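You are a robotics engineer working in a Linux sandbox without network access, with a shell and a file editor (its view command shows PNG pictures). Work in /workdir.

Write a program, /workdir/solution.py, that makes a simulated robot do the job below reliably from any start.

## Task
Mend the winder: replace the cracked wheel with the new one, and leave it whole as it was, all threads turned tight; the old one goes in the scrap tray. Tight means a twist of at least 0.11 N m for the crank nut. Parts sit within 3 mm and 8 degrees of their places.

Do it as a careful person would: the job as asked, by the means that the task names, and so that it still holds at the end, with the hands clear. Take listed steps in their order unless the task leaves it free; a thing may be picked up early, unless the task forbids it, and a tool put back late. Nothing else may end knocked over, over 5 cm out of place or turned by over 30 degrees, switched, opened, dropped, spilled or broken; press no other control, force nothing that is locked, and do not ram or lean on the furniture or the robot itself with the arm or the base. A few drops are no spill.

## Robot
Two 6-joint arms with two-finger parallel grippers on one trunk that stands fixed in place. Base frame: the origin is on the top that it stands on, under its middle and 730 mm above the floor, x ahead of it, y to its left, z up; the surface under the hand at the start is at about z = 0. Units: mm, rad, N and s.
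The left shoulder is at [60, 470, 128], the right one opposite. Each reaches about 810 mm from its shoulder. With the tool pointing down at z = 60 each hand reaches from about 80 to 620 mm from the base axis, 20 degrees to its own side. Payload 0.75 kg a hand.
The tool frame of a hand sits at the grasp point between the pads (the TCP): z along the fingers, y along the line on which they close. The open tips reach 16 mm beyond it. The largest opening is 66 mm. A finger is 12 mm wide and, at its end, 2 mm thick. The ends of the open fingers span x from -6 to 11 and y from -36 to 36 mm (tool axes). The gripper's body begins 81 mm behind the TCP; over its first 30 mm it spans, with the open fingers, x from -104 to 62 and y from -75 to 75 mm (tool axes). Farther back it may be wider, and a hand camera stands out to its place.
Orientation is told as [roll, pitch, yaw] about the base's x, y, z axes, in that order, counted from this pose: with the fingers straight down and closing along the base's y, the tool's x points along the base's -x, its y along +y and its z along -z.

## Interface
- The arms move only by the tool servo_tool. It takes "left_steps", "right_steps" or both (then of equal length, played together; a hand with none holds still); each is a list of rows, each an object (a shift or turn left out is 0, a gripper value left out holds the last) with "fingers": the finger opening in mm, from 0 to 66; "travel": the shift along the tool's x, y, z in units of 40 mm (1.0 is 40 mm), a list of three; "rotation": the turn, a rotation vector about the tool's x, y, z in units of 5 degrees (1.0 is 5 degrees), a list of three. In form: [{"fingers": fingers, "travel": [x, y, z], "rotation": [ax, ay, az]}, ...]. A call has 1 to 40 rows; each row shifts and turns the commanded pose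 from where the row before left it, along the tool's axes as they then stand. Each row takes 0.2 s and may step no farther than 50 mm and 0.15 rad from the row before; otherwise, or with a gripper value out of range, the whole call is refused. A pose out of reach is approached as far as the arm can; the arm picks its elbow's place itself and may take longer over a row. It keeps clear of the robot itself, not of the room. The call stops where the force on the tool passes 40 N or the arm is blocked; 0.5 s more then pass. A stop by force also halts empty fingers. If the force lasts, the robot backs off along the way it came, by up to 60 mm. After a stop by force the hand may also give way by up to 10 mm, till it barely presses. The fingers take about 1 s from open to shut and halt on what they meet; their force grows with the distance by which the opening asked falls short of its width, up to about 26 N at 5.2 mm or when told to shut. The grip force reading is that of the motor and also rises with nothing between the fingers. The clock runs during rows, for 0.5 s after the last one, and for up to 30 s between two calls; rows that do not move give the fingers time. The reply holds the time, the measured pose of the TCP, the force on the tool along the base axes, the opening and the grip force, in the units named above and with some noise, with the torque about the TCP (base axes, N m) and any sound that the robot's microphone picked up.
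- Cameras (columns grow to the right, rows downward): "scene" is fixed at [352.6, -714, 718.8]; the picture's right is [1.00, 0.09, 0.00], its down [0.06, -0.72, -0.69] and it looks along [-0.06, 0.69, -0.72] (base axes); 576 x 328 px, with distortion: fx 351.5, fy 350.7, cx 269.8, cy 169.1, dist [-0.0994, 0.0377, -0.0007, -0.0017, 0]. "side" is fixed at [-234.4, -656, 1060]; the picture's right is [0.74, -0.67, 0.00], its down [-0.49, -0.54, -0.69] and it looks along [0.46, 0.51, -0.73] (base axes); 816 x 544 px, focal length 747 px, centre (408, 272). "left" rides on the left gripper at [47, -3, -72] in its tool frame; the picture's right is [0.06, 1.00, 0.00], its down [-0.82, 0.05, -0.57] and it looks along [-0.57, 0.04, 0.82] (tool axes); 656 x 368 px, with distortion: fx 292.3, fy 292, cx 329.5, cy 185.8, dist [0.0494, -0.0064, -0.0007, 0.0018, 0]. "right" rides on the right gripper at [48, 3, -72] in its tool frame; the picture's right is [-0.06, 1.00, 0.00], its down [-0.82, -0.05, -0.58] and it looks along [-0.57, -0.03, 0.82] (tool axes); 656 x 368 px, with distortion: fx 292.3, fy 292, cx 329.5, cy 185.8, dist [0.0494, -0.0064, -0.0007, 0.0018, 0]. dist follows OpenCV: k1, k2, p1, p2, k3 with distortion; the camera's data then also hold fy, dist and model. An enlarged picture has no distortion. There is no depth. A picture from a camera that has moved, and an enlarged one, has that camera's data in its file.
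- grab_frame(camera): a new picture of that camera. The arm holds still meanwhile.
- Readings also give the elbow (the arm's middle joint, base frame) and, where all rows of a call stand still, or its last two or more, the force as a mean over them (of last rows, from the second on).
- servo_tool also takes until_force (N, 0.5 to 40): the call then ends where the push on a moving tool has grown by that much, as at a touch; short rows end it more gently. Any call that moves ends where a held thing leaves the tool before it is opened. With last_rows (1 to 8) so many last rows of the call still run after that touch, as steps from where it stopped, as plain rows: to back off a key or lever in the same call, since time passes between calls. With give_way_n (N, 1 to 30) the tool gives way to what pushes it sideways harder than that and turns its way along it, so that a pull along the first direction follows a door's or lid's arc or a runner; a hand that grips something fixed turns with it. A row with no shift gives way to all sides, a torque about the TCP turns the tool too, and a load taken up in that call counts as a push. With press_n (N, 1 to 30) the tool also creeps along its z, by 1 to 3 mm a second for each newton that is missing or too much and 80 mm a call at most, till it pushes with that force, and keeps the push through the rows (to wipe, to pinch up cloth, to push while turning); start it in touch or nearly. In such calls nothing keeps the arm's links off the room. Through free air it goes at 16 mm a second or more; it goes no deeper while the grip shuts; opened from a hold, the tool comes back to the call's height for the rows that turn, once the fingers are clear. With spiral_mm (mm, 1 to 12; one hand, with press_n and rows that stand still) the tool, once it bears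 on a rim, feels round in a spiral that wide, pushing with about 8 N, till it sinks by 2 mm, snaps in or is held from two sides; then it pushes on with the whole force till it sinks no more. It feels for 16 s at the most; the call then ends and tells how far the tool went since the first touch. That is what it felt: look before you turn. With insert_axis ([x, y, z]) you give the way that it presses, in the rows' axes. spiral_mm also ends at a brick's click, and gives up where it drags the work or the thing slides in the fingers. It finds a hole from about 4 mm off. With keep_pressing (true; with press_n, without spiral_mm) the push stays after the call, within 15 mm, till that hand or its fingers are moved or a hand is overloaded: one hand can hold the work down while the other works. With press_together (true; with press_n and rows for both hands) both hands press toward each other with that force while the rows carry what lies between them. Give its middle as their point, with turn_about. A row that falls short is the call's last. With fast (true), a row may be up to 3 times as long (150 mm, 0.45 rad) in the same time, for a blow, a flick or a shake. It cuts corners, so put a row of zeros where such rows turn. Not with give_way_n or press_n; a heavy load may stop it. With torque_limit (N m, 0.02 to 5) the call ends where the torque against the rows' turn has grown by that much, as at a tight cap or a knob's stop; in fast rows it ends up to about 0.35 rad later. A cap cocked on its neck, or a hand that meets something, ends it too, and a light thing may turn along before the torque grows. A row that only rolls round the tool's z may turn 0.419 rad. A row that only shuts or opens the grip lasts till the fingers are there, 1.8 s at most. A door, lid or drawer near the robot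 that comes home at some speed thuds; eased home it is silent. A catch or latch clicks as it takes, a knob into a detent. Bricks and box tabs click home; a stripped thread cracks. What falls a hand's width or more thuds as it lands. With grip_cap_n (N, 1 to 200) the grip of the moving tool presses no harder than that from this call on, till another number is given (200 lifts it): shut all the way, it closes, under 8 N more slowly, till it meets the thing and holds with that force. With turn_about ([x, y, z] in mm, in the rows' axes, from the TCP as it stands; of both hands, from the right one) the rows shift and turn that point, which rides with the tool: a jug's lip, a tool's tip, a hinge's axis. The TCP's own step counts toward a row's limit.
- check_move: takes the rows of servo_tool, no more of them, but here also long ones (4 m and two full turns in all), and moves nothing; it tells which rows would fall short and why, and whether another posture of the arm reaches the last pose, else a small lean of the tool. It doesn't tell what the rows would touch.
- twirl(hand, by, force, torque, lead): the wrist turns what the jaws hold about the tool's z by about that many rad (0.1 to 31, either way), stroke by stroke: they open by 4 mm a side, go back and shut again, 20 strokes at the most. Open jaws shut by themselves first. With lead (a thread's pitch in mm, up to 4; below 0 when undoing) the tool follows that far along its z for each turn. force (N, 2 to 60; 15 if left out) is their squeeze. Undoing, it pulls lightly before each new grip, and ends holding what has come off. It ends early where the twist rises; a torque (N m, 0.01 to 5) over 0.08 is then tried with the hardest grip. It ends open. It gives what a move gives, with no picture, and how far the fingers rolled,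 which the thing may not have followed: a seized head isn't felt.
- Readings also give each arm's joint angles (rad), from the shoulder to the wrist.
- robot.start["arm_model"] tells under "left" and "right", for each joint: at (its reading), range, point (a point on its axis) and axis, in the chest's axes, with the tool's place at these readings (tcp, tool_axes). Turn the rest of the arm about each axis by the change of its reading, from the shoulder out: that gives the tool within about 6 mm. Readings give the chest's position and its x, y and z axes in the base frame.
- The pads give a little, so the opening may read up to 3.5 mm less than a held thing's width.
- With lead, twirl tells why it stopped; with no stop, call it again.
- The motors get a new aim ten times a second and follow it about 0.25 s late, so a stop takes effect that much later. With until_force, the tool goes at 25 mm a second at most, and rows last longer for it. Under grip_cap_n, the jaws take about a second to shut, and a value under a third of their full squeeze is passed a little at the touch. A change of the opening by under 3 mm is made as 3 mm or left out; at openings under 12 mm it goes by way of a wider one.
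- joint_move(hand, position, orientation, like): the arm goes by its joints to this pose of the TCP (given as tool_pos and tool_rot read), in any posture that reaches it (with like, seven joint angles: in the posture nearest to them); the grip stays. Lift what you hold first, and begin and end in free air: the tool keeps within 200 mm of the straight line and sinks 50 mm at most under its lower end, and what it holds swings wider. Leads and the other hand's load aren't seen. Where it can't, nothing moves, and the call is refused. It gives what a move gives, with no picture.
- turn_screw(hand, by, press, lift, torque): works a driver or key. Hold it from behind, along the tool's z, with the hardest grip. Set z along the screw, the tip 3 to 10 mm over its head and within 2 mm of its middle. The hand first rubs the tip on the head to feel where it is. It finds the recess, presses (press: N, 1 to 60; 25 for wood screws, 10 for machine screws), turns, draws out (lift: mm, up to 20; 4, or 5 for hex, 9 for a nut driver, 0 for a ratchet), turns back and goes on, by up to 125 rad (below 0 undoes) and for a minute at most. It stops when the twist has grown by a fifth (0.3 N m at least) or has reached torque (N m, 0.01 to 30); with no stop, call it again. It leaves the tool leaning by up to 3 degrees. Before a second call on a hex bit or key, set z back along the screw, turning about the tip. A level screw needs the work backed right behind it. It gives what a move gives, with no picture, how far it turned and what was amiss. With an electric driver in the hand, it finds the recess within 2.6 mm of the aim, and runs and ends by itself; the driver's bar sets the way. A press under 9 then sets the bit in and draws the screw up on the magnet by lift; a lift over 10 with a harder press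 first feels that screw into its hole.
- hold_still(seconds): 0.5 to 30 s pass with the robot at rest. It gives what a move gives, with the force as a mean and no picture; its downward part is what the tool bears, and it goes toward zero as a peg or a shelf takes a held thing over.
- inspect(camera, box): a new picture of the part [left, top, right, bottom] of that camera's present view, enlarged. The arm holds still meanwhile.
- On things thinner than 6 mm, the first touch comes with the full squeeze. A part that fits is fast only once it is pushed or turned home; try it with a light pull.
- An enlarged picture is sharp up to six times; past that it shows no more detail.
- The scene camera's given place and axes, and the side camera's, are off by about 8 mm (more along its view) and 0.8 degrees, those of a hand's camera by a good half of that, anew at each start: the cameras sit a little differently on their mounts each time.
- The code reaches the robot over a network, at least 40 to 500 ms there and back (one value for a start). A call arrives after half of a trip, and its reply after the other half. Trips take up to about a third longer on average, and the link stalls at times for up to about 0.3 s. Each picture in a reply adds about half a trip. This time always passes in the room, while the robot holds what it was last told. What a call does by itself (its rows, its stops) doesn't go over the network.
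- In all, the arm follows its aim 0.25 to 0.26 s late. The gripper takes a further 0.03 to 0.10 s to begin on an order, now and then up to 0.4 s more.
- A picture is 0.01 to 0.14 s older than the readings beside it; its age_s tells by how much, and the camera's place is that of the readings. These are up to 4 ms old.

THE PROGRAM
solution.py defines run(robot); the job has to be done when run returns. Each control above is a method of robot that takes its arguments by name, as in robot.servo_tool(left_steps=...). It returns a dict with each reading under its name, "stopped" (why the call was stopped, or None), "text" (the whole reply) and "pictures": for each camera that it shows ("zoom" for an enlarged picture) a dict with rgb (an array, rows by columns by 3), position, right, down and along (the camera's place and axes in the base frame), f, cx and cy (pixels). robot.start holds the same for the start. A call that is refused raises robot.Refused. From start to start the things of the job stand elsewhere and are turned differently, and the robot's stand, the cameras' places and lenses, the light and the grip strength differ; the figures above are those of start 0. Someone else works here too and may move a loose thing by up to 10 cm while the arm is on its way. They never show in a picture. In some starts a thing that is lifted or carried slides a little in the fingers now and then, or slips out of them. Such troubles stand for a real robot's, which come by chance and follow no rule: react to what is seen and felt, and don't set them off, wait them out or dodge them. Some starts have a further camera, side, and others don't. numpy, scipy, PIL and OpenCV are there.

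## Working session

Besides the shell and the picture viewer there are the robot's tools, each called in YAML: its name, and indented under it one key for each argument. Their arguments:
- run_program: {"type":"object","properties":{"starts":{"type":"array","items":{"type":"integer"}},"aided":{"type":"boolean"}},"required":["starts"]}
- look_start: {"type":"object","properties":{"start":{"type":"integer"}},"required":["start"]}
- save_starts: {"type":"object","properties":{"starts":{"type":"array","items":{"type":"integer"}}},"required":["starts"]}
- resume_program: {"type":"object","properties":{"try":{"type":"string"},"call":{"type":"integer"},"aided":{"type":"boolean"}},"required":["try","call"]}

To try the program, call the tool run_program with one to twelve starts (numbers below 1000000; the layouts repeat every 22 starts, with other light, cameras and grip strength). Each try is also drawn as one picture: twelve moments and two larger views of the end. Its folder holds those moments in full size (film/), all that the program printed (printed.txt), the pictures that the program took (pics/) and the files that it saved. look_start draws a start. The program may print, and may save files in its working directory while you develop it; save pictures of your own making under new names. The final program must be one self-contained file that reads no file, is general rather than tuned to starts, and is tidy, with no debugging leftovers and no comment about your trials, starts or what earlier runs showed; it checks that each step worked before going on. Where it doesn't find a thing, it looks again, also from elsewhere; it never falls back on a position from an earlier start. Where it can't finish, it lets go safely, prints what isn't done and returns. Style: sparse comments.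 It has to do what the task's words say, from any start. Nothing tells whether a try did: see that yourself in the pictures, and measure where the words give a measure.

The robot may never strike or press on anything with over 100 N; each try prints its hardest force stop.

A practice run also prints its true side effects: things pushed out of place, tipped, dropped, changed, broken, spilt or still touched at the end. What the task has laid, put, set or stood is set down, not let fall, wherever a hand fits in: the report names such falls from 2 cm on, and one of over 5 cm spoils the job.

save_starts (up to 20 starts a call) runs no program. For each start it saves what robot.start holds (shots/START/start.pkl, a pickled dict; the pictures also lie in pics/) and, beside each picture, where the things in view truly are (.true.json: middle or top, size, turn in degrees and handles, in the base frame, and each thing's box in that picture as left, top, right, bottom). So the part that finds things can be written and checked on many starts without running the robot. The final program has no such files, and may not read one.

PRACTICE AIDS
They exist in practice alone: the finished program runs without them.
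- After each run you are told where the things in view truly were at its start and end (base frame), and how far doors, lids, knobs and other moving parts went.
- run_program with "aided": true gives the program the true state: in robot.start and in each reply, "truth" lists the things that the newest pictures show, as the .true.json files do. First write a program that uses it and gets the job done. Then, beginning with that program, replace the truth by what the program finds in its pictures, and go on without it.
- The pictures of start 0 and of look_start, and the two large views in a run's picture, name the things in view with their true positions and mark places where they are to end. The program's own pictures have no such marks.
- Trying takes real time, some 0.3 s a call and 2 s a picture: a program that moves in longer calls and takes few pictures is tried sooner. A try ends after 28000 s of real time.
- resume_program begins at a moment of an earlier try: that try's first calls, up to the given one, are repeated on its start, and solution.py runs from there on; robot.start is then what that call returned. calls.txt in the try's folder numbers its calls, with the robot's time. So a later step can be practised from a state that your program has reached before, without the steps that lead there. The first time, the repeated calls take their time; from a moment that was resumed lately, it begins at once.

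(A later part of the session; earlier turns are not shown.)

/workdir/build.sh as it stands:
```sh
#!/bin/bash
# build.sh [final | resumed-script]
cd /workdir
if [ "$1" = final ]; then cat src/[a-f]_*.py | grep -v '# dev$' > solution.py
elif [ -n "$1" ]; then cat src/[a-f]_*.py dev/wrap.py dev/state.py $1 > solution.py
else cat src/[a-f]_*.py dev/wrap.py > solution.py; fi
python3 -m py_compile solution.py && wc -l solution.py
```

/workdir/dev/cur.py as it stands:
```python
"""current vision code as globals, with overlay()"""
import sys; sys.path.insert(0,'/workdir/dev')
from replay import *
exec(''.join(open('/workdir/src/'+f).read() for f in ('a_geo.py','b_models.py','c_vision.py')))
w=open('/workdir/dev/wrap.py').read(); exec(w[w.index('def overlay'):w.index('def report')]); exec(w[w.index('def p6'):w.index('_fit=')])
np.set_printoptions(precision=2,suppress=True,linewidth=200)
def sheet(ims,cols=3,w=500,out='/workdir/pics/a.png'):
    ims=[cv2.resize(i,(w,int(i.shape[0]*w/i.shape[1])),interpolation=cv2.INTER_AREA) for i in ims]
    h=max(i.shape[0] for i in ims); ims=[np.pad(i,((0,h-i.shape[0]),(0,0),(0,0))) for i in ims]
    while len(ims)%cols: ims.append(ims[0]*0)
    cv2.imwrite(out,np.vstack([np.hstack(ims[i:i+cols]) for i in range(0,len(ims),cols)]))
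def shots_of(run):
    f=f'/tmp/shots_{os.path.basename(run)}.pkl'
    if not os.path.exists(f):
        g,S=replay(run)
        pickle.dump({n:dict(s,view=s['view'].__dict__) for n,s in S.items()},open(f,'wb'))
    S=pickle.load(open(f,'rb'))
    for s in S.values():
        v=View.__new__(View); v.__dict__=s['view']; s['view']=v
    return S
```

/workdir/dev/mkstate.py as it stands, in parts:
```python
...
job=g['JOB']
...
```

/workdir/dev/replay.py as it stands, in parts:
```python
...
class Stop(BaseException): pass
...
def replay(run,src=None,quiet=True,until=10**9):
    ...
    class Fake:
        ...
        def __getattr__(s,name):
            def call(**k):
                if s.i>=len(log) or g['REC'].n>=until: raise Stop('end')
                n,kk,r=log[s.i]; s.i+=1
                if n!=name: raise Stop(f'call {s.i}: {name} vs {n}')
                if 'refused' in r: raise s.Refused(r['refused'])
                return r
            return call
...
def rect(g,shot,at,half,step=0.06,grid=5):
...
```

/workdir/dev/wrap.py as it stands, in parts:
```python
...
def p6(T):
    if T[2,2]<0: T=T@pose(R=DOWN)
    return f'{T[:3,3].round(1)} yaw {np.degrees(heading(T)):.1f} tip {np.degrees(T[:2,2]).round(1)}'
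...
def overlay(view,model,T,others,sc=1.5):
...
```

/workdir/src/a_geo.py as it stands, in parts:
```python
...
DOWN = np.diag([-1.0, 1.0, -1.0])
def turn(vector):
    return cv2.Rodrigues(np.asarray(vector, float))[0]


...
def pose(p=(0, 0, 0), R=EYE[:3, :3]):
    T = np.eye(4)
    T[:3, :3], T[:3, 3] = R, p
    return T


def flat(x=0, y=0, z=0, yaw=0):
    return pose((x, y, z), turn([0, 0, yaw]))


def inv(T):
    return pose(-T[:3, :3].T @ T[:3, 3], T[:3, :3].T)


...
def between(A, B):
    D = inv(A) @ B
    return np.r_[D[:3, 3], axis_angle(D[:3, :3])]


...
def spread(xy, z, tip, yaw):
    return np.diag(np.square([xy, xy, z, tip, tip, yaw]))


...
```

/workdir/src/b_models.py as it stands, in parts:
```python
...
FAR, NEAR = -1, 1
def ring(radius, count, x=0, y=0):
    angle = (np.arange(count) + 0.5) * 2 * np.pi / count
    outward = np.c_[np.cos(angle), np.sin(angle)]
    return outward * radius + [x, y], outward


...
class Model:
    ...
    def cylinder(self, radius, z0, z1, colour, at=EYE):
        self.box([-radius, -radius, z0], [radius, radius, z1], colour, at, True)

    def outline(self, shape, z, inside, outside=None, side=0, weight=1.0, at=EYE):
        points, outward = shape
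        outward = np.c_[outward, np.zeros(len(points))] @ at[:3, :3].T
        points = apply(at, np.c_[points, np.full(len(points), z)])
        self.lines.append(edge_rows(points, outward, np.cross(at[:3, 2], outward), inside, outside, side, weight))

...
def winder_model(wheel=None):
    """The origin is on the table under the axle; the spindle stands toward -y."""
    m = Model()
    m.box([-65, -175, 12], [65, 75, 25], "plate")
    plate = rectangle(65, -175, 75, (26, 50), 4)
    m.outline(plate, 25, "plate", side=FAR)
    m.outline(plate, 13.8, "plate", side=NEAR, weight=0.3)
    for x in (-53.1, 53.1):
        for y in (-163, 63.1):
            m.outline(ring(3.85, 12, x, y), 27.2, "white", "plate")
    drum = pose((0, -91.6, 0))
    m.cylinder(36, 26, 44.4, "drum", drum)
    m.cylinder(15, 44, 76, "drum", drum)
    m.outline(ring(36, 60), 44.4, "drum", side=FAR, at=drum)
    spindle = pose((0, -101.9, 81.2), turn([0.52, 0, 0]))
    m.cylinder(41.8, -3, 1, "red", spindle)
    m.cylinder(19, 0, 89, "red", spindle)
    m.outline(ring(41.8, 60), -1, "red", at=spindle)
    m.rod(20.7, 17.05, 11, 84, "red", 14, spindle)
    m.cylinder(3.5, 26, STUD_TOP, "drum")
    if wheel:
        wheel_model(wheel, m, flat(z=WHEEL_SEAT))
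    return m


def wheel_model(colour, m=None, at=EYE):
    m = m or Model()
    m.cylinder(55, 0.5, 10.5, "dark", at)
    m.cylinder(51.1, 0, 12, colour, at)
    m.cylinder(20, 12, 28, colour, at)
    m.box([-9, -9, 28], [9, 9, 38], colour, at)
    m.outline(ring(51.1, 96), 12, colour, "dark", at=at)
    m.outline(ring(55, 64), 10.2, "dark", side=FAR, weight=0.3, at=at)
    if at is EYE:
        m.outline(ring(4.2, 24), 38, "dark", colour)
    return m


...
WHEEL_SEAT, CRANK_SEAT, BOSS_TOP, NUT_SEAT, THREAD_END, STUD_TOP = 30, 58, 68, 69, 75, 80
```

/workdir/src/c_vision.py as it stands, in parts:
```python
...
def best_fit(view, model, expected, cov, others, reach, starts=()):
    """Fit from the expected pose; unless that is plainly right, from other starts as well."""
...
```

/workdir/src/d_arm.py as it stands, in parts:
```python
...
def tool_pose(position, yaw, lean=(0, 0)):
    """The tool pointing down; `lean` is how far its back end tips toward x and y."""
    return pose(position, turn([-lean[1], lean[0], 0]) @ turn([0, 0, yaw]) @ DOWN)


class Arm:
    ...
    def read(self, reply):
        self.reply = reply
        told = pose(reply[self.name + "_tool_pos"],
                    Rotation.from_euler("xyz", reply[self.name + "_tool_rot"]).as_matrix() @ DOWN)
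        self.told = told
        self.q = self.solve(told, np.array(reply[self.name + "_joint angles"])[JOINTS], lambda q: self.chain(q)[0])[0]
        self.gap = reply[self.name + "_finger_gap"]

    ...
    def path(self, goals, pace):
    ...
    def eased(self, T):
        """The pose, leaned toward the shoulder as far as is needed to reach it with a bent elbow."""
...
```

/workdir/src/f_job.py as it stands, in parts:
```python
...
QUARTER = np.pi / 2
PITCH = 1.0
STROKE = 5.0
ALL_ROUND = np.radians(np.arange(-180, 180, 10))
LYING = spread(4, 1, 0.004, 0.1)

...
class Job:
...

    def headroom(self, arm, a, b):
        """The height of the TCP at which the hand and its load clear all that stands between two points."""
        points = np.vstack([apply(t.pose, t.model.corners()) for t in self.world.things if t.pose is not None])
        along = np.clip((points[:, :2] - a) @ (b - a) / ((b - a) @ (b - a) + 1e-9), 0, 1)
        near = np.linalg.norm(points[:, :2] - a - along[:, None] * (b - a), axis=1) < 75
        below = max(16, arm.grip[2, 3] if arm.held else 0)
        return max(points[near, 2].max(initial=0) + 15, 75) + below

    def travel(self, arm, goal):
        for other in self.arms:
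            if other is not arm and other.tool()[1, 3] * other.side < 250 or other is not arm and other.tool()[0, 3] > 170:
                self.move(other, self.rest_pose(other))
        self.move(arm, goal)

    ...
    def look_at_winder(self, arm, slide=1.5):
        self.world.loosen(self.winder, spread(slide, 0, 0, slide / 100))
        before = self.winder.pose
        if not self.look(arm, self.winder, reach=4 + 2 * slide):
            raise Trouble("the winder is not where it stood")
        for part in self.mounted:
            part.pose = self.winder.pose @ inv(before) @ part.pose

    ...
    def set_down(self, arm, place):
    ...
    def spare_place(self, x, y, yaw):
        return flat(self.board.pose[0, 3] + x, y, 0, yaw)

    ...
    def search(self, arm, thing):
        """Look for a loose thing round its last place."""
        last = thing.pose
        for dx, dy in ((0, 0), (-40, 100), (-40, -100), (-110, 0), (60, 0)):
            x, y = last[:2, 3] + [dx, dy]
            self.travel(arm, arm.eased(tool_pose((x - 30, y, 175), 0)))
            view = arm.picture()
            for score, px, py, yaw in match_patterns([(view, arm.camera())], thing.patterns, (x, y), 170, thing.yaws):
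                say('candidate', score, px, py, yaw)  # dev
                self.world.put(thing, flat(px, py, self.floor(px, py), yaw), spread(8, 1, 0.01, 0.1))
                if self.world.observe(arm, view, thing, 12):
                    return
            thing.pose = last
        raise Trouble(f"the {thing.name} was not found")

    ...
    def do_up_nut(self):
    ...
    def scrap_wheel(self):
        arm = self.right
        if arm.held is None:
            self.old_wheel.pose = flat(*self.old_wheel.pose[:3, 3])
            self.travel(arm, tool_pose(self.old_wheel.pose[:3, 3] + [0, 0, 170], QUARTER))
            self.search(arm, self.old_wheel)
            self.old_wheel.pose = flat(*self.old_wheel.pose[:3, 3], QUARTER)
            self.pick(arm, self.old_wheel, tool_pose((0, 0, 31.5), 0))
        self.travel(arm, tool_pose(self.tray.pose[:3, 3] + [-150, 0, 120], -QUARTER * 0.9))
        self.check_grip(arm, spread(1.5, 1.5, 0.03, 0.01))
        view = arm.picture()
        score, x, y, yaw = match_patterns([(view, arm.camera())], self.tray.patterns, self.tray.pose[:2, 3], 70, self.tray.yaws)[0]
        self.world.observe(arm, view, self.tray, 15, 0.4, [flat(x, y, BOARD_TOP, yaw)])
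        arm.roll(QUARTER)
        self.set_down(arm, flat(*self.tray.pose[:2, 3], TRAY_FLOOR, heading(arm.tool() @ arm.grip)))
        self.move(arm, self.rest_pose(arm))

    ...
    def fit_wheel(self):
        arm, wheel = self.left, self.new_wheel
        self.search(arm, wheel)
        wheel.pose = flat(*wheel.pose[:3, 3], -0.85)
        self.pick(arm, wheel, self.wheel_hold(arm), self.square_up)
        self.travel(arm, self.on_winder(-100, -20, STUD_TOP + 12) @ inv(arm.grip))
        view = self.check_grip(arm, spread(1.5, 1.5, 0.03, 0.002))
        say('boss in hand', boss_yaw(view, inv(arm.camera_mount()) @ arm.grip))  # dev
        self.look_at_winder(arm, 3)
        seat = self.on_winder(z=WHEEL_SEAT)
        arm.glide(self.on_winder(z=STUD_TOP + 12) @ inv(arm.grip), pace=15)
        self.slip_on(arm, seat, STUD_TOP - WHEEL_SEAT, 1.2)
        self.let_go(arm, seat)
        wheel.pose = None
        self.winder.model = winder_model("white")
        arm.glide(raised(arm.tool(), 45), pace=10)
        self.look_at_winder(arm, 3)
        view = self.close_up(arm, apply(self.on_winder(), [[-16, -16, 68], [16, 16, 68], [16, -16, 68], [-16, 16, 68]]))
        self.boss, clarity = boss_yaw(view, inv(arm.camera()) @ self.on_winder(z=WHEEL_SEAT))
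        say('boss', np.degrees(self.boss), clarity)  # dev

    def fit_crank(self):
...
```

View /workdir/pics/a.png

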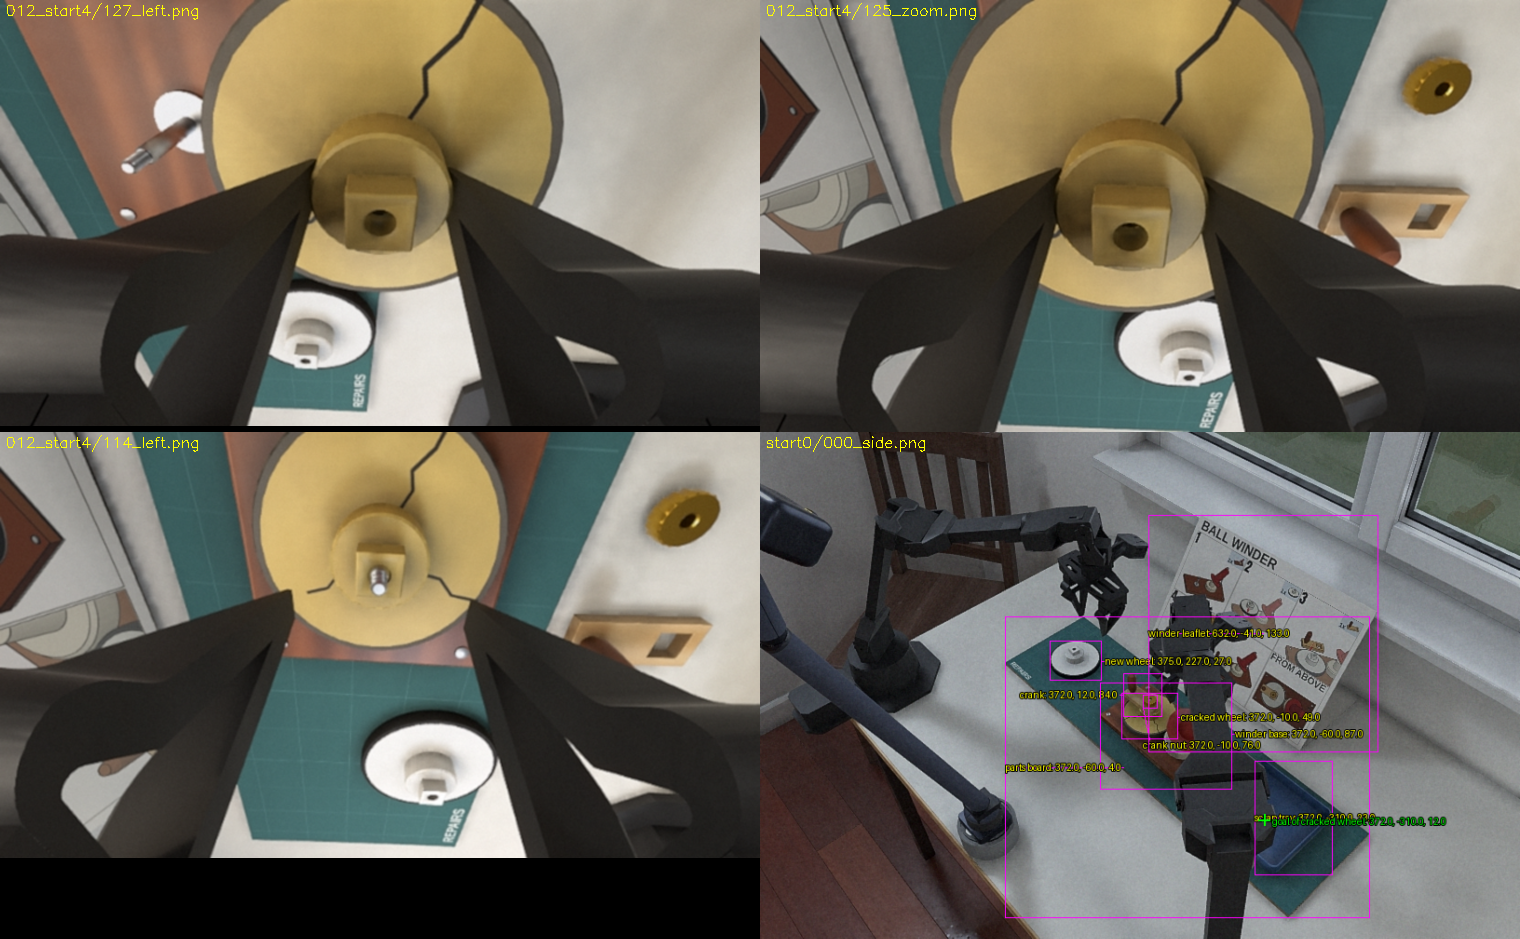

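```bash
cd /workdir && cat > dev/t11.py <<'E'
import sys; sys.path.insert(0,'/workdir/dev')
from cur import *
S=shots_of('runs/012_start4'); s=S[101]; W=S[89]['poses']['winder']
g=globals()
sheet([rect(g,s,W@flat(z=z),22,0.08) for z in (27,30,69,80)],cols=4,w=400)
E
python3 dev/t11.py
```

```text
(no output)
```

View /workdir/pics/a.png

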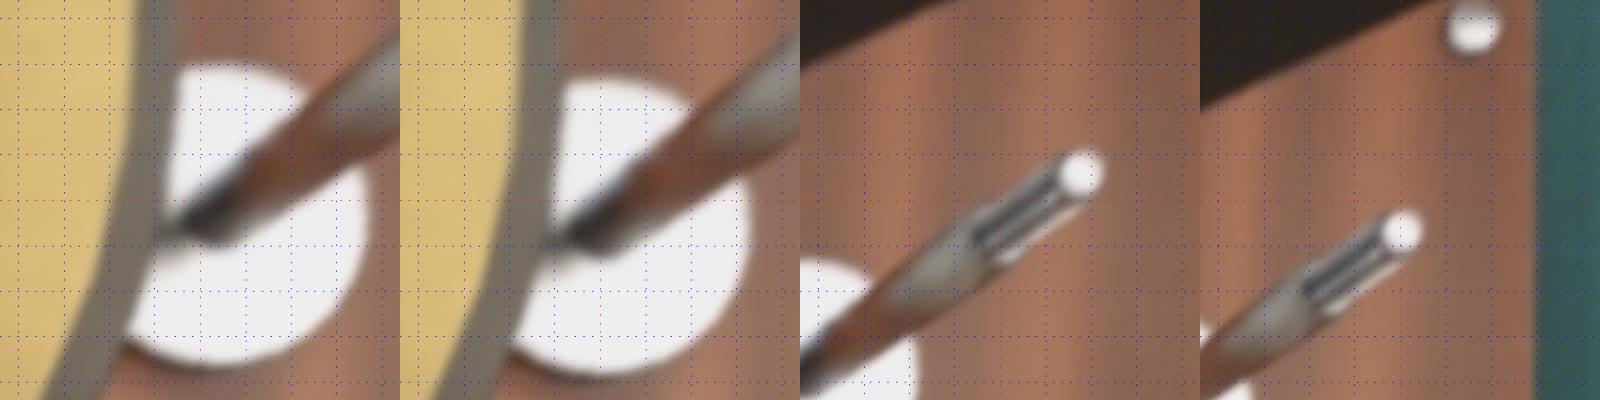

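```bash
cd /workdir && python3 - <<'E'
import re
p='src/b_models.py'; s=open(p).read()
s=s.replace('''    if wheel:
        wheel_model(wheel, m, flat(z=WHEEL_SEAT))
    return m
''','''    if wheel:
        wheel_model(wheel, m, flat(z=WHEEL_SEAT))
    else:
        m.cylinder(16, 26, WHEEL_SEAT, "white")
        m.outline(ring(16, 48), WHEEL_SEAT, "white", "plate", side=FAR)
        m.outline(ring(16, 48), WHEEL_SEAT, "white", "plate", side=NEAR, weight=0.3)
        m.outline(ring(2.1, 16), STUD_TOP, "white", "plate")
    return m
''')
s=s.replace('''m.outline(ring(4.2, 24), 38, "dark", colour)''','''m.outline(ring(4.2, 24), 38, colour, colour)''')
open(p,'w').write(s)
E
cat > dev/t11.py <<'E'
import sys; sys.path.insert(0,'/workdir/dev')
from cur import *
S=shots_of('runs/012_start4'); s=S[101]; W=S[89]['poses']['winder']
m=winder_model()
grip=inv(pose([0.1,2.7,30.3],turn([0,0,np.pi/2])@DOWN))
oth=[(wheel_model('yellow'),inv(s['cam'])@s['tool']@grip)]
f=best_fit(s['view'],m,inv(s['cam'])@W,spread(3,1,0.005,0.03),oth,10)
print(f.count,f.share,p6(inv(W)@s['cam']@f.pose),np.sqrt(np.diag(f.cov)))
ims=[overlay(s['view'],m,f.pose,oth)]
s=S[99]; m=wheel_model('yellow')
f=best_fit(s['view'],m,inv(s['cam'])@s['tool']@grip,spread(1.5,1.5,0.03,0.01),[],3)
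print(f.count,f.share,p6(inv(inv(s['tool'])@s['cam']@f.pose)),np.sqrt(np.diag(f.cov)))
ims.append(overlay(s['view'],m,f.pose,[]))
sheet(ims,2,780)
E
python3 dev/t11.py
```

```text
60 0.9819494584837545 [ 0.7 -2.6 -0.8] yaw -0.2 tip [ 0.1 -0.2] [0.64 0.45 0.75 0.   0.   0.01]
87 0.9101995565410201 [-0.1  2.8 30.4] yaw 90.0 tip [-0.6  0.4] [0.06 0.08 0.11 0.   0.   0.01]
```

View /workdir/pics/a.png

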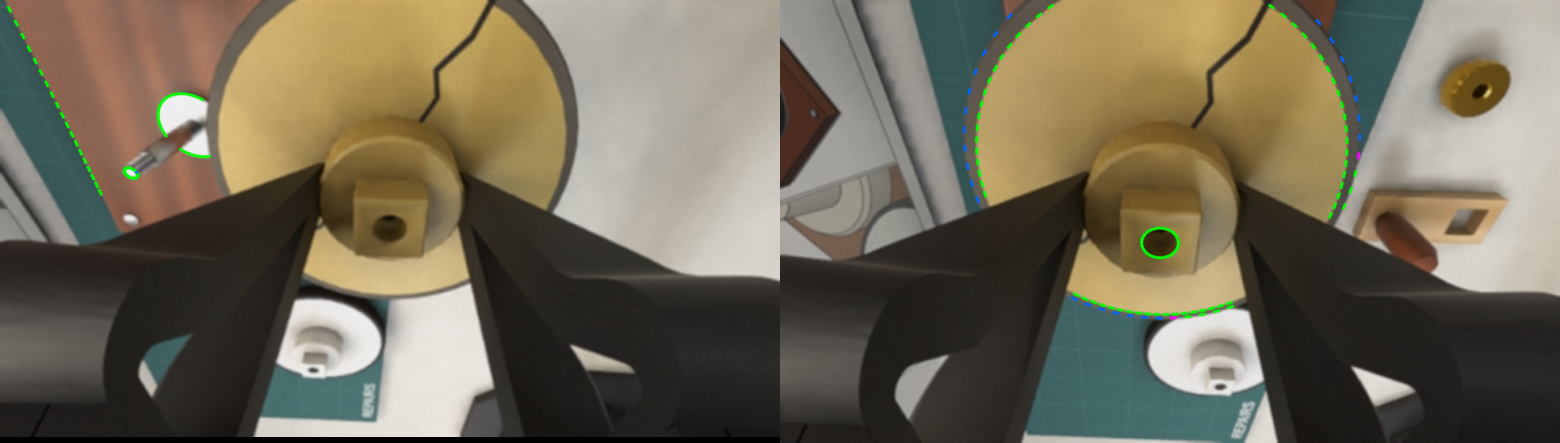

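```bash
cd /workdir && python3 dev/mkstate.py runs/012_start4 100 && cat > dev/r1.py <<'E'
def resumed(job):
    job.winder.model = winder_model()
    arm = job.left
    job.look_at_winder(arm, 3)
    job.set_down(arm, job.spare_place(-172, 0, -2 * QUARTER))
    job.scrap_wheel()
    job.fit_wheel()
    job.fit_crank()
    job.do_up_nut()
E
sed -i 's/self.on_winder(-100, -20, STUD_TOP + 12)/self.on_winder(-100, 0, STUD_TOP + 12)/' src/f_job.py; ./build.sh dev/r1.py
```

```text
state at 100 ['left', 'right', 'board', 'winder', 'nut', 'crank', 'old_wheel', 'new_wheel', 'tray', 'mounted', 'nut_arm', 'calibrated']
1365 solution.py
```

resume_program:
  try: "012_start4"
  call: 100

```text
start 4: the program ran to its end; ended at 212 s after 10 calls; force stops 0; side effects: none; picture: runs/013_start4/film.png
truly, at the start (base frame, mm): new wheel middle [317.0, 324.0, 27.0], turned 179.0 degrees; crank middle [372.0, 162.0, 84.0], turned 90.0 degrees; crank nut middle [372.0, 140.0, 76.0], turned -90.0 degrees; cracked wheel middle [372.0, 140.0, 49.0], turned -90.0 degrees; scrap tray top [372.0, -160.0, 12.0], turned -90.0 degrees; winder base middle [372.0, 90.0, 87.0], turned -90.0 degrees; scrap tray middle [372.0, -160.0, 23.0], turned -90.0 degrees; parts board middle [372.0, 90.0, 4.0], turned -90.0 degrees; winder leaflet middle [604.0, 120.0, 133.0], turned -88.0 degrees
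truly, at the end (base frame, mm): new wheel middle [317.0, 324.0, 27.0], turned 179.0 degrees; crank middle [206.0, 201.0, 26.0], turned 2.0 degrees; crank nut middle [222.0, 127.0, 7.0], turned -155.0 degrees; cracked wheel middle [202.0, 2.0, 19.0], turned 93.0 degrees; scrap tray top [372.0, -160.0, 12.0], turned -90.0 degrees; winder base middle [371.0, 91.0, 87.0], turned -90.0 degrees; parts board middle [372.0, 90.0, 4.0], turned -90.0 degrees; scrap tray middle [372.0, -160.0, 23.0], turned -90.0 degrees
[101 0s] see winder: n 61 share 0.98 d [ 0.5 -2.8 -0.5] [ 0.1  0.1 -0.3] sd [0.4 0.3 0.5] [0.1 0.1 0.4]
[101 0s]     winder [359.7 135.6   0. ] yaw -1.5 tip [ 0. -0.] | tool [261.2 121.8 123.3] yaw 89.1 tip [-0.4 -0. ]
[103 197s] see held cracked wheel: n 113 share 1.00 d [ 0.  -0.1 -0.2] [ 0.2  0.  -0. ] sd [0.1 0.1 0.1] [0.1 0.2 1.7]
[103 197s]     grip [ 0.   2.9 30.5] yaw 90.1 tip [-0.4  0.3]
[105 200s] set down [191.7   0.9  -2. ] yaw -179.9 tip [-0.2  0.2]
   [110] servo_tool > None right hand out of reach, approached as far as the arm can: row 10 (row 10: the arm would meet the robot's body; short by 2.0 mm and 0.105 rad)
Traceback (most recent call last):
  File "solution.py", line 1350, in run
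    if STATE: resumed(restore(REC))
              ~~~~~~~^^^^^^^^^^^^^^
  File "solution.py", line 1362, in resumed
    job.scrap_wheel()
    ~~~~~~~~~~~~~~~^^
  File "solution.py", line 1209, in scrap_wheel
    self.search(arm, self.old_wheel)
    ~~~~~~~~~~~^^^^^^^^^^^^^^^^^^^^^
  File "solution.py", line 1002, in search
    self.travel(arm, arm.eased(tool_pose((x - 30, y, 175), 0)))
    ~~~~~~~~~~~^^^^^^^^^^^^^^^^^^^^^^^^^^^^^^^^^^^^^^^^^^^^^^^^
  File "solution.py", line 877, in travel
    self.move(arm, goal)
    ~~~~~~~~~^^^^^^^^^^^
  File "solution.py", line 884, in move
    raise Trouble(f"the {arm.name} arm was stopped on its way")
<run_path>.Trouble: the right arm was stopped on its way

[110 212s] cpu 0
```

```bash
cd /workdir && python3 dev/mkstate.py runs/013_start4 109 && cat > dev/r1.py <<'E'
def resumed(job):
    import re
    arm = job.right
    def row(a, b):
        d = between(a, b)
        return {"travel": (d[:3] / 40).tolist(), "rotation": (np.degrees(d[3:]) / 5).tolist()}
    for z in (30, 175):
        for y in (-100, 0, 80):
            for yaw in (90, 45, 0, -45, -90, 135, 180):
                poses = [arm.command, tool_pose((260, y, z), np.radians(90 + (yaw - 90) / 2))] + [tool_pose((x, y, z), np.radians(yaw)) for x in range(260, 59, -10)]
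                r = job.robot.r.check_move(right_steps=[row(a, b) for a, b in zip(poses, poses[1:])])
                m = re.search(r'row (\d+)', r['text'])
                print(z, y, yaw, 260 - 10 * (int(m.group(1)) - 2) if m else None, r['text'][:140].replace('\n', ' ') if yaw in (0, -90) else '')
E
./build.sh dev/r1.py
```

```text
state at 109 ['left', 'right', 'board', 'winder', 'nut', 'crank', 'old_wheel', 'new_wheel', 'tray', 'mounted', 'nut_arm', 'calibrated']
1369 solution.py
```

resume_program:
  try: "013_start4"
  call: 109

```text
start 4: the program ran to its end; ended at 217 s after 42 calls; force stops 0; side effects: none; picture: runs/014_start4/film.png
truly, at the start (base frame, mm): new wheel middle [317.0, 324.0, 27.0], turned 179.0 degrees; crank middle [372.0, 162.0, 84.0], turned 90.0 degrees; crank nut middle [372.0, 140.0, 76.0], turned -90.0 degrees; cracked wheel middle [372.0, 140.0, 49.0], turned -90.0 degrees; scrap tray top [372.0, -160.0, 12.0], turned -90.0 degrees; winder base middle [372.0, 90.0, 87.0], turned -90.0 degrees; scrap tray middle [372.0, -160.0, 23.0], turned -90.0 degrees; parts board middle [372.0, 90.0, 4.0], turned -90.0 degrees; winder leaflet middle [604.0, 120.0, 133.0], turned -88.0 degrees
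truly, at the end (base frame, mm): new wheel middle [317.0, 324.0, 27.0], turned 179.0 degrees; crank middle [206.0, 201.0, 26.0], turned 2.0 degrees; crank nut middle [222.0, 127.0, 7.0], turned -155.0 degrees; cracked wheel middle [202.0, 2.0, 19.0], turned 93.0 degrees; scrap tray top [372.0, -160.0, 12.0], turned -90.0 degrees; winder base middle [371.0, 91.0, 87.0], turned -90.0 degrees; parts board middle [372.0, 90.0, 4.0], turned -90.0 degrees; scrap tray middle [372.0, -160.0, 23.0], turned -90.0 degrees; winder leaflet middle [604.0, 120.0, 133.0], turned -88.0 degrees
30 -100 90 270 
30 -100 45 270 
30 -100 0 270 right hand would fall short: row 1, 2, 3 (row 1: joint 2 at its end (1 is at the shoulder); short by 43.0 mm and 0.157 rad; another posture 
30 -100 -45 270 
30 -100 -90 270 right hand would fall short: row 1, 2, 3 (row 1: joint 2 at its end (1 is at the shoulder); short by 42.0 mm and 0.017 rad; another posture 
30 -100 135 270 
30 -100 180 270 
30 0 90 270 
30 0 45 270 
30 0 0 270 right hand would fall short: row 1, 2, 3, 4 (row 1: the arm would meet the robot's body; short by 63.0 mm and 0.262 rad; another posture of 
30 0 -45 270 
30 0 -90 270 right hand would fall short: row 1, 2, 3, 4 (row 1: the arm would meet the robot's body; short by 51.0 mm and 0.017 rad; another posture of 
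30 0 135 270 
30 0 180 270 
30 80 90 270 
30 80 45 270 
30 80 0 270 right hand would fall short: row 1, 2, 3, 4, 5, 6, 7, 8, 9, 10, 11, 12, 13, 14, 15, 16, 17, 18, 19, 20, 21, 22 (row 1: the arm would meet th
30 80 -45 270 
30 80 -90 270 right hand would fall short: row 1, 2, 3, 4, 5, 6, 7, 8, 9, 10, 11, 12, 13, 14, 15, 16, 17, 18, 19, 20, 21, 22 (row 1: the arm would meet th
30 80 135 270 
30 80 180 270 
175 -100 90 270 
175 -100 45 270 
175 -100 0 270 right hand would fall short: row 1, 2, 3, 4, 5, 6, 7 (row 1: the arm is stretched; short by 67.0 mm and 0.349 rad; another posture of the ar
175 -100 -45 270 
175 -100 -90 270 right hand would fall short: row 1, 2, 3, 4, 5, 6, 7 (row 1: the arm is stretched; short by 66.0 mm and 0.017 rad; another posture of the ar
175 -100 135 270 
175 -100 180 270 
175 0 90 270 
175 0 45 270 
175 0 0 270 right hand would fall short: row 1, 2, 3, 4, 5, 6, 7, 8 (row 1: the arm would meet the robot's body; short by 50.0 mm and 0.367 rad; another
175 0 -45 270 
175 0 -90 270 right hand would fall short: row 1, 2, 3, 4, 5, 6, 7, 8 (row 1: the arm would meet the robot's body; short by 50.0 mm and 0.017 rad; another
175 0 135 270 
175 0 180 270 
175 80 90 270 
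175 80 45 270 
175 80 0 270 right hand would fall short: row 1, 2, 3, 4, 5, 6, 7, 8, 9, 10, 11, 12, 13, 14, 15, 16, 17, 18, 19, 20, 21, 22 (row 1: the arm would meet th
175 80 -45 270 
175 80 -90 270 right hand would fall short: row 1, 2, 3, 4, 5, 6, 7, 8, 9, 10, 11, 12, 13, 14, 15, 16, 17, 18, 19, 20, 21, 22 (row 1: the arm would meet th
175 80 135 270 
175 80 180 270 
[109 0s] cpu 0
```

```bash
cd /workdir && cat > dev/r1.py <<'E'
def resumed(job):
    import re
    arm = job.right
    def row(a, b):
        d = between(a, b)
        return {"travel": (d[:3] / 40).tolist(), "rotation": (np.degrees(d[3:]) / 5).tolist()}
    for z in (30, 175):
        for y in (-100, 0, 80):
            out = []
            for yaw in (180, 135, 90, 45, 0, -45, -90):
                poses = [arm.command, pose((260, y, z), arm.command[:3, :3]), tool_pose((260, y, z), np.radians(90 + (yaw - 90) / 2))] + [tool_pose((x, y, z), np.radians(yaw)) for x in range(260, 59, -10)]
                r = job.robot.r.check_move(right_steps=[row(a, b) for a, b in zip(poses, poses[1:])])
                m = re.search(r'\(row (\d+): (.{30})', r['text'])
                out.append((yaw, 260 - 10 * (int(m.group(1)) - 3), m.group(2)[-12:]) if m else (yaw, None))
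            print(z, y, out)
E
./build.sh dev/r1.py
```

```text
1371 solution.py
```

resume_program:
  try: "013_start4"
  call: 109

```text
start 4: the program ran to its end; ended at 217 s after 42 calls; force stops 0; side effects: none; picture: runs/015_start4/film.png
truly, at the start (base frame, mm): new wheel middle [317.0, 324.0, 27.0], turned 179.0 degrees; crank middle [372.0, 162.0, 84.0], turned 90.0 degrees; crank nut middle [372.0, 140.0, 76.0], turned -90.0 degrees; cracked wheel middle [372.0, 140.0, 49.0], turned -90.0 degrees; scrap tray top [372.0, -160.0, 12.0], turned -90.0 degrees; winder base middle [372.0, 90.0, 87.0], turned -90.0 degrees; scrap tray middle [372.0, -160.0, 23.0], turned -90.0 degrees; parts board middle [372.0, 90.0, 4.0], turned -90.0 degrees; winder leaflet middle [604.0, 120.0, 133.0], turned -88.0 degrees
truly, at the end (base frame, mm): new wheel middle [317.0, 324.0, 27.0], turned 179.0 degrees; crank middle [206.0, 201.0, 26.0], turned 2.0 degrees; crank nut middle [222.0, 127.0, 7.0], turned -155.0 degrees; cracked wheel middle [202.0, 2.0, 19.0], turned 93.0 degrees; scrap tray top [372.0, -160.0, 12.0], turned -90.0 degrees; winder base middle [371.0, 91.0, 87.0], turned -90.0 degrees; parts board middle [372.0, 90.0, 4.0], turned -90.0 degrees; scrap tray middle [372.0, -160.0, 23.0], turned -90.0 degrees; winder leaflet middle [604.0, 120.0, 133.0], turned -88.0 degrees
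30 -100 [(180, 280, ' (1 is at th'), (135, 280, ' (1 is at th'), (90, 280, ' (1 is at th'), (45, 280, ' (1 is at th'), (0, 280, ' (1 is at th'), (-45, 280, ' (1 is at th'), (-90, 280, ' (1 is at th')]
30 0 [(180, 270, " the robot's"), (135, 270, " the robot's"), (90, 270, " the robot's"), (45, 270, " the robot's"), (0, 270, " the robot's"), (-45, 270, " the robot's"), (-90, 260, " the robot's")]
30 80 [(180, 280, " the robot's"), (135, 280, " the robot's"), (90, 280, " the robot's"), (45, 280, " the robot's"), (0, 280, " the robot's"), (-45, 280, " the robot's"), (-90, 280, " the robot's")]
175 -100 [(180, 280, 'ed; short by'), (135, 280, 'ed; short by'), (90, 280, 'ed; short by'), (45, 280, 'ed; short by'), (0, 280, 'ed; short by'), (-45, 280, 'ed; short by'), (-90, 280, 'ed; short by')]
175 0 [(180, 280, 'ed; short by'), (135, 280, 'ed; short by'), (90, 280, 'ed; short by'), (45, 280, 'ed; short by'), (0, 280, 'ed; short by'), (-45, 280, 'ed; short by'), (-90, 280, 'ed; short by')]
175 80 [(180, 280, " the robot's"), (135, 280, " the robot's"), (90, 280, " the robot's"), (45, 280, " the robot's"), (0, 280, " the robot's"), (-45, 280, " the robot's"), (-90, 280, " the robot's")]
[109 0s] cpu 0
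```

```bash
cd /workdir && python3 - <<'E'
p='dev/replay.py'; s=open(p).read()
s=s.replace('''                if s.i>=len(log) or g['REC'].n>=until: raise Stop('end')
''','''                if s.i>=len(log) or g['REC'].n>=until:
                    for a,c in g.get('CMD',[]): a.command=c
                    raise Stop('end')
                g['CMD']=[(a,a.command) for a in getattr(g.get('JOB'),'arms',[])]
''')
open(p,'w').write(s)
E
python3 dev/mkstate.py runs/013_start4 109; ./build.sh dev/r1.py
```

```text
state at 109 ['left', 'right', 'board', 'winder', 'nut', 'crank', 'old_wheel', 'new_wheel', 'tray', 'mounted', 'nut_arm', 'calibrated']
1371 solution.py
```

resume_program:
  try: "013_start4"
  call: 109

```text
start 4: the program ran to its end; ended at 217 s after 42 calls; force stops 0; side effects: none; picture: runs/016_start4/film.png
truly, at the start (base frame, mm): new wheel middle [317.0, 324.0, 27.0], turned 179.0 degrees; crank middle [372.0, 162.0, 84.0], turned 90.0 degrees; crank nut middle [372.0, 140.0, 76.0], turned -90.0 degrees; cracked wheel middle [372.0, 140.0, 49.0], turned -90.0 degrees; scrap tray top [372.0, -160.0, 12.0], turned -90.0 degrees; winder base middle [372.0, 90.0, 87.0], turned -90.0 degrees; scrap tray middle [372.0, -160.0, 23.0], turned -90.0 degrees; parts board middle [372.0, 90.0, 4.0], turned -90.0 degrees; winder leaflet middle [604.0, 120.0, 133.0], turned -88.0 degrees
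truly, at the end (base frame, mm): new wheel middle [317.0, 324.0, 27.0], turned 179.0 degrees; crank middle [206.0, 201.0, 26.0], turned 2.0 degrees; crank nut middle [222.0, 127.0, 7.0], turned -155.0 degrees; cracked wheel middle [202.0, 2.0, 19.0], turned 93.0 degrees; scrap tray top [372.0, -160.0, 12.0], turned -90.0 degrees; winder base middle [371.0, 91.0, 87.0], turned -90.0 degrees; parts board middle [372.0, 90.0, 4.0], turned -90.0 degrees; scrap tray middle [372.0, -160.0, 23.0], turned -90.0 degrees; winder leaflet middle [604.0, 120.0, 133.0], turned -88.0 degrees
30 -100 [(180, 140, " the robot's"), (135, 140, " the robot's"), (90, 140, " the robot's"), (45, 140, " the robot's"), (0, 140, " the robot's"), (-45, 140, " the robot's"), (-90, 140, " the robot's")]
30 0 [(180, 160, " the robot's"), (135, 160, " the robot's"), (90, 160, " the robot's"), (45, 160, " the robot's"), (0, 160, " the robot's"), (-45, 160, " the robot's"), (-90, 160, " the robot's")]
30 80 [(180, 180, " the robot's"), (135, 180, " the robot's"), (90, 180, " the robot's"), (45, 180, " the robot's"), (0, 180, " the robot's"), (-45, 180, " the robot's"), (-90, 180, " the robot's")]
175 -100 [(180, 140, " the robot's"), (135, 140, " the robot's"), (90, 140, " the robot's"), (45, 140, " the robot's"), (0, 140, " the robot's"), (-45, 140, " the robot's"), (-90, 140, " the robot's")]
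175 0 [(180, 160, " the robot's"), (135, 160, " the robot's"), (90, 160, " the robot's"), (45, 160, " the robot's"), (0, 160, " the robot's"), (-45, 160, " the robot's"), (-90, 160, " the robot's")]
175 80 [(180, 280, 'ed; short by'), (135, 280, 'ed; short by'), (90, 280, 'ed; short by'), (45, 280, 'ed; short by'), (0, 280, 'ed; short by'), (-45, 280, 'ed; short by'), (-90, 280, 'ed; short by')]
[109 0s] cpu 0
```

```bash
cd /workdir && python3 - <<'E'
p='src/f_job.py'; s=open(p).read()
s=s.replace('''        for dx, dy in ((0, 0), (-40, 100), (-40, -100), (-110, 0), (60, 0)):
            x, y = last[:2, 3] + [dx, dy]
            self.travel(arm, arm.eased(tool_pose((x - 30, y, 175), 0)))
''','''        for dx, dy in ((0, 0), (0, 90), (0, -90), (-90, 0), (60, 0)):
            x, y = last[:2, 3] + [dx, dy]
            self.travel(arm, self.view_pose(arm, x, y, 175))
''')
s=s.replace('''    def headroom(self''','''    def view_pose(self, arm, x, y, z):
        spot = np.array([x, y + 35 * arm.side])
        spot *= max(1, TRUNK_CLEARANCE / np.linalg.norm(spot))
        return arm.eased(tool_pose((*spot, z), -QUARTER * arm.side))

    def headroom(self''')
s=s.replace('''STROKE = 5.0
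''','''STROKE = 5.0
TRUNK_CLEARANCE = 195
''')
s=s.replace('''            self.travel(arm, tool_pose(self.old_wheel.pose[:3, 3] + [0, 0, 170], QUARTER))
''','')
open(p,'w').write(s)
E
cat > dev/r1.py <<'E'
def resumed(job):
    job.winder.model = winder_model()
    job.scrap_wheel()
    job.fit_wheel()
    job.fit_crank()
    job.do_up_nut()
E
./build.sh dev/r1.py
```

```text
1367 solution.py
```

resume_program:
  try: "013_start4"
  call: 109

```text
start 4: the program ran to its end; ended at 1209 s after 725 calls; force stops 0; side effects: bw nut is still touched; picture: runs/017_start4/film.png
truly, at the start (base frame, mm): new wheel middle [317.0, 324.0, 27.0], turned 179.0 degrees; crank middle [372.0, 162.0, 84.0], turned 90.0 degrees; crank nut middle [372.0, 140.0, 76.0], turned -90.0 degrees; cracked wheel middle [372.0, 140.0, 49.0], turned -90.0 degrees; scrap tray top [372.0, -160.0, 12.0], turned -90.0 degrees; winder base middle [372.0, 90.0, 87.0], turned -90.0 degrees; scrap tray middle [372.0, -160.0, 23.0], turned -90.0 degrees; parts board middle [372.0, 90.0, 4.0], turned -90.0 degrees; winder leaflet middle [604.0, 120.0, 133.0], turned -88.0 degrees
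truly, at the end (base frame, mm): new wheel middle [368.0, 140.0, 49.0], turned -89.0 degrees; crank middle [368.0, 162.0, 84.0], turned 91.0 degrees; crank nut middle [368.0, 140.0, 76.0], turned 28.0 degrees; cracked wheel middle [379.0, -180.0, 31.0], turned 11.0 degrees; scrap tray top [372.0, -161.0, 12.0], turned -90.0 degrees; winder base middle [369.0, 90.0, 87.0], turned -89.0 degrees; parts board middle [372.0, 89.0, 4.0], turned -90.0 degrees; winder leaflet middle [604.0, 120.0, 133.0], turned -88.0 degrees; thread reel middle [277.0, -490.0, 21.0], turned -90.0 degrees; scrap tray middle [372.0, -161.0, 23.0], turned -90.0 degrees
  0.1]
[768 1115s] grip [-0.  -0.5 19.8] yaw 1.0 tip [ 0.1 -0. ]
[773 1125s] see nut: n 89 share 0.93 d [-0.2  0.1  0. ] [-0.  0.  0.] sd [0.1 0.  0.1] [0.1 0.1 1. ]
[773 1125s]     nut [359.5 135.9  71.1] yaw 95.1 tip [0. 0.] | tool [360.2 135.8  90.8] yaw 96.4 tip [-0.1  0.1]
[773 1125s] grip [-0.3 -0.7 19.7] yaw 1.4 tip [0.1 0.1]
[778 1136s] see nut: n 90 share 0.94 d [ 0.1 -0.1 -0.1] [0. 0. 0.] sd [0.1 0.  0.1] [0.1 0.1 1. ]
[778 1136s]     nut [359.6 136.1  70.1] yaw 95.1 tip [0. 0.] | tool [360.2 136.   89.8] yaw 95.9 tip [-0.1  0.1]
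[778 1136s] grip [-0.2 -0.7 19.6] yaw 0.8 tip [0.1 0.1]
[783 1146s] see nut: n 92 share 0.96 d [ 0.1 -0.2 -0. ] [-0.  0.  0.] sd [0.1 0.  0.1] [0.1 0.1 1. ]
[783 1146s]     nut [359.8 136.2  69.3] yaw 95.1 tip [0. 0.] | tool [360.1 136.2  88.4] yaw 96.2 tip [-0.1  0.2]
[783 1146s] grip [-0.1 -0.4 19.1] yaw 1.2 tip [0.2 0.1]
[786 1150s] tight 2.296 0.02 [-0.03, -0.06, 0.06] 24.8
[788 1153s] tight 2.106 -0.48 [-0.08, 0.18, 0.06] 24.8
[790 1155s] tight 1.899 -0.24 [0.02, -0.02, 0.06] 24.8
[792 1158s] tight 1.702 -0.34 [-0.15, -0.05, 0.07] 24.8
[794 1160s] tight 1.501 -0.33 [-0.16, -0.05, 0.06] 24.8
[796 1162s] tight 1.299 -0.16 [-0.19, -0.06, 0.05] 24.8
[798 1165s] tight 1.095 0.06 [-0.05, -0.02, 0.04] 24.5
[800 1167s] tight 0.901 -0.23 [0.01, 0.04, 0.04] 24.5
[802 1170s] tight 0.697 -0.07 [0.03, 0.08, 0.05] 24.5
[804 1172s] tight 0.503 -0.37 [-0.09, 0.08, 0.03] 24.5
[806 1175s] tight 0.304 -0.45 [-0.06, 0.15, 0.07] 24.5
[808 1177s] tight 0.106 -0.51 [-0.22, 0.04, 0.02] 24.5
[810 1179s] tight -0.1 -0.18 [0.03, 0.06, 0.11] 24.5
[812 1182s] tight -0.303 -0.23 [0.03, -0.06, 0.07] 23.2
[814 1184s] tight -0.493 -0.68 [-0.01, 0.02, 0.2] 23.2
[816 1187s] tight -0.693 -0.62 [0.03, 0.12, 0.22] 23.2
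[818 1189s] tight -0.887 -1.05 [0.03, -0.02, 0.33] 23.9
[820 1192s] tight -1.098 -0.61 [0.07, 0.16, 0.03] 23.2
[822 1194s] tight -1.292 -1.11 [0.09, 0.07, 0.15] 22.0
[824 1197s] tight -1.497 -1.16 [0.02, 0.08, 0.08] 20.1
   [825] servo_tool > stopped in row 2 (left hand): the held thing left the tool; the commanded pose is now the measured one stopped in row 2 (left hand): the held thing left the tool; the commanded pose is now the measured one
[826 1200s] tight -1.697 -0.13 [0.04, 0.01, 0.0] 18.3
[828 1202s] tight -1.892 -0.46 [0.03, -0.04, 0.04] 18.6
[830 1204s] tight -2.083 -1.11 [-0.1, -0.07, 0.03] 18.6
[832 1207s] tight -2.293 -0.79 [-0.04, -0.08, 0.09] 18.6
[834 1209s] tight -2.486 -1.21 [-0.13, -0.08, 0.16] 18.6
[834 1209s] cpu 10
```

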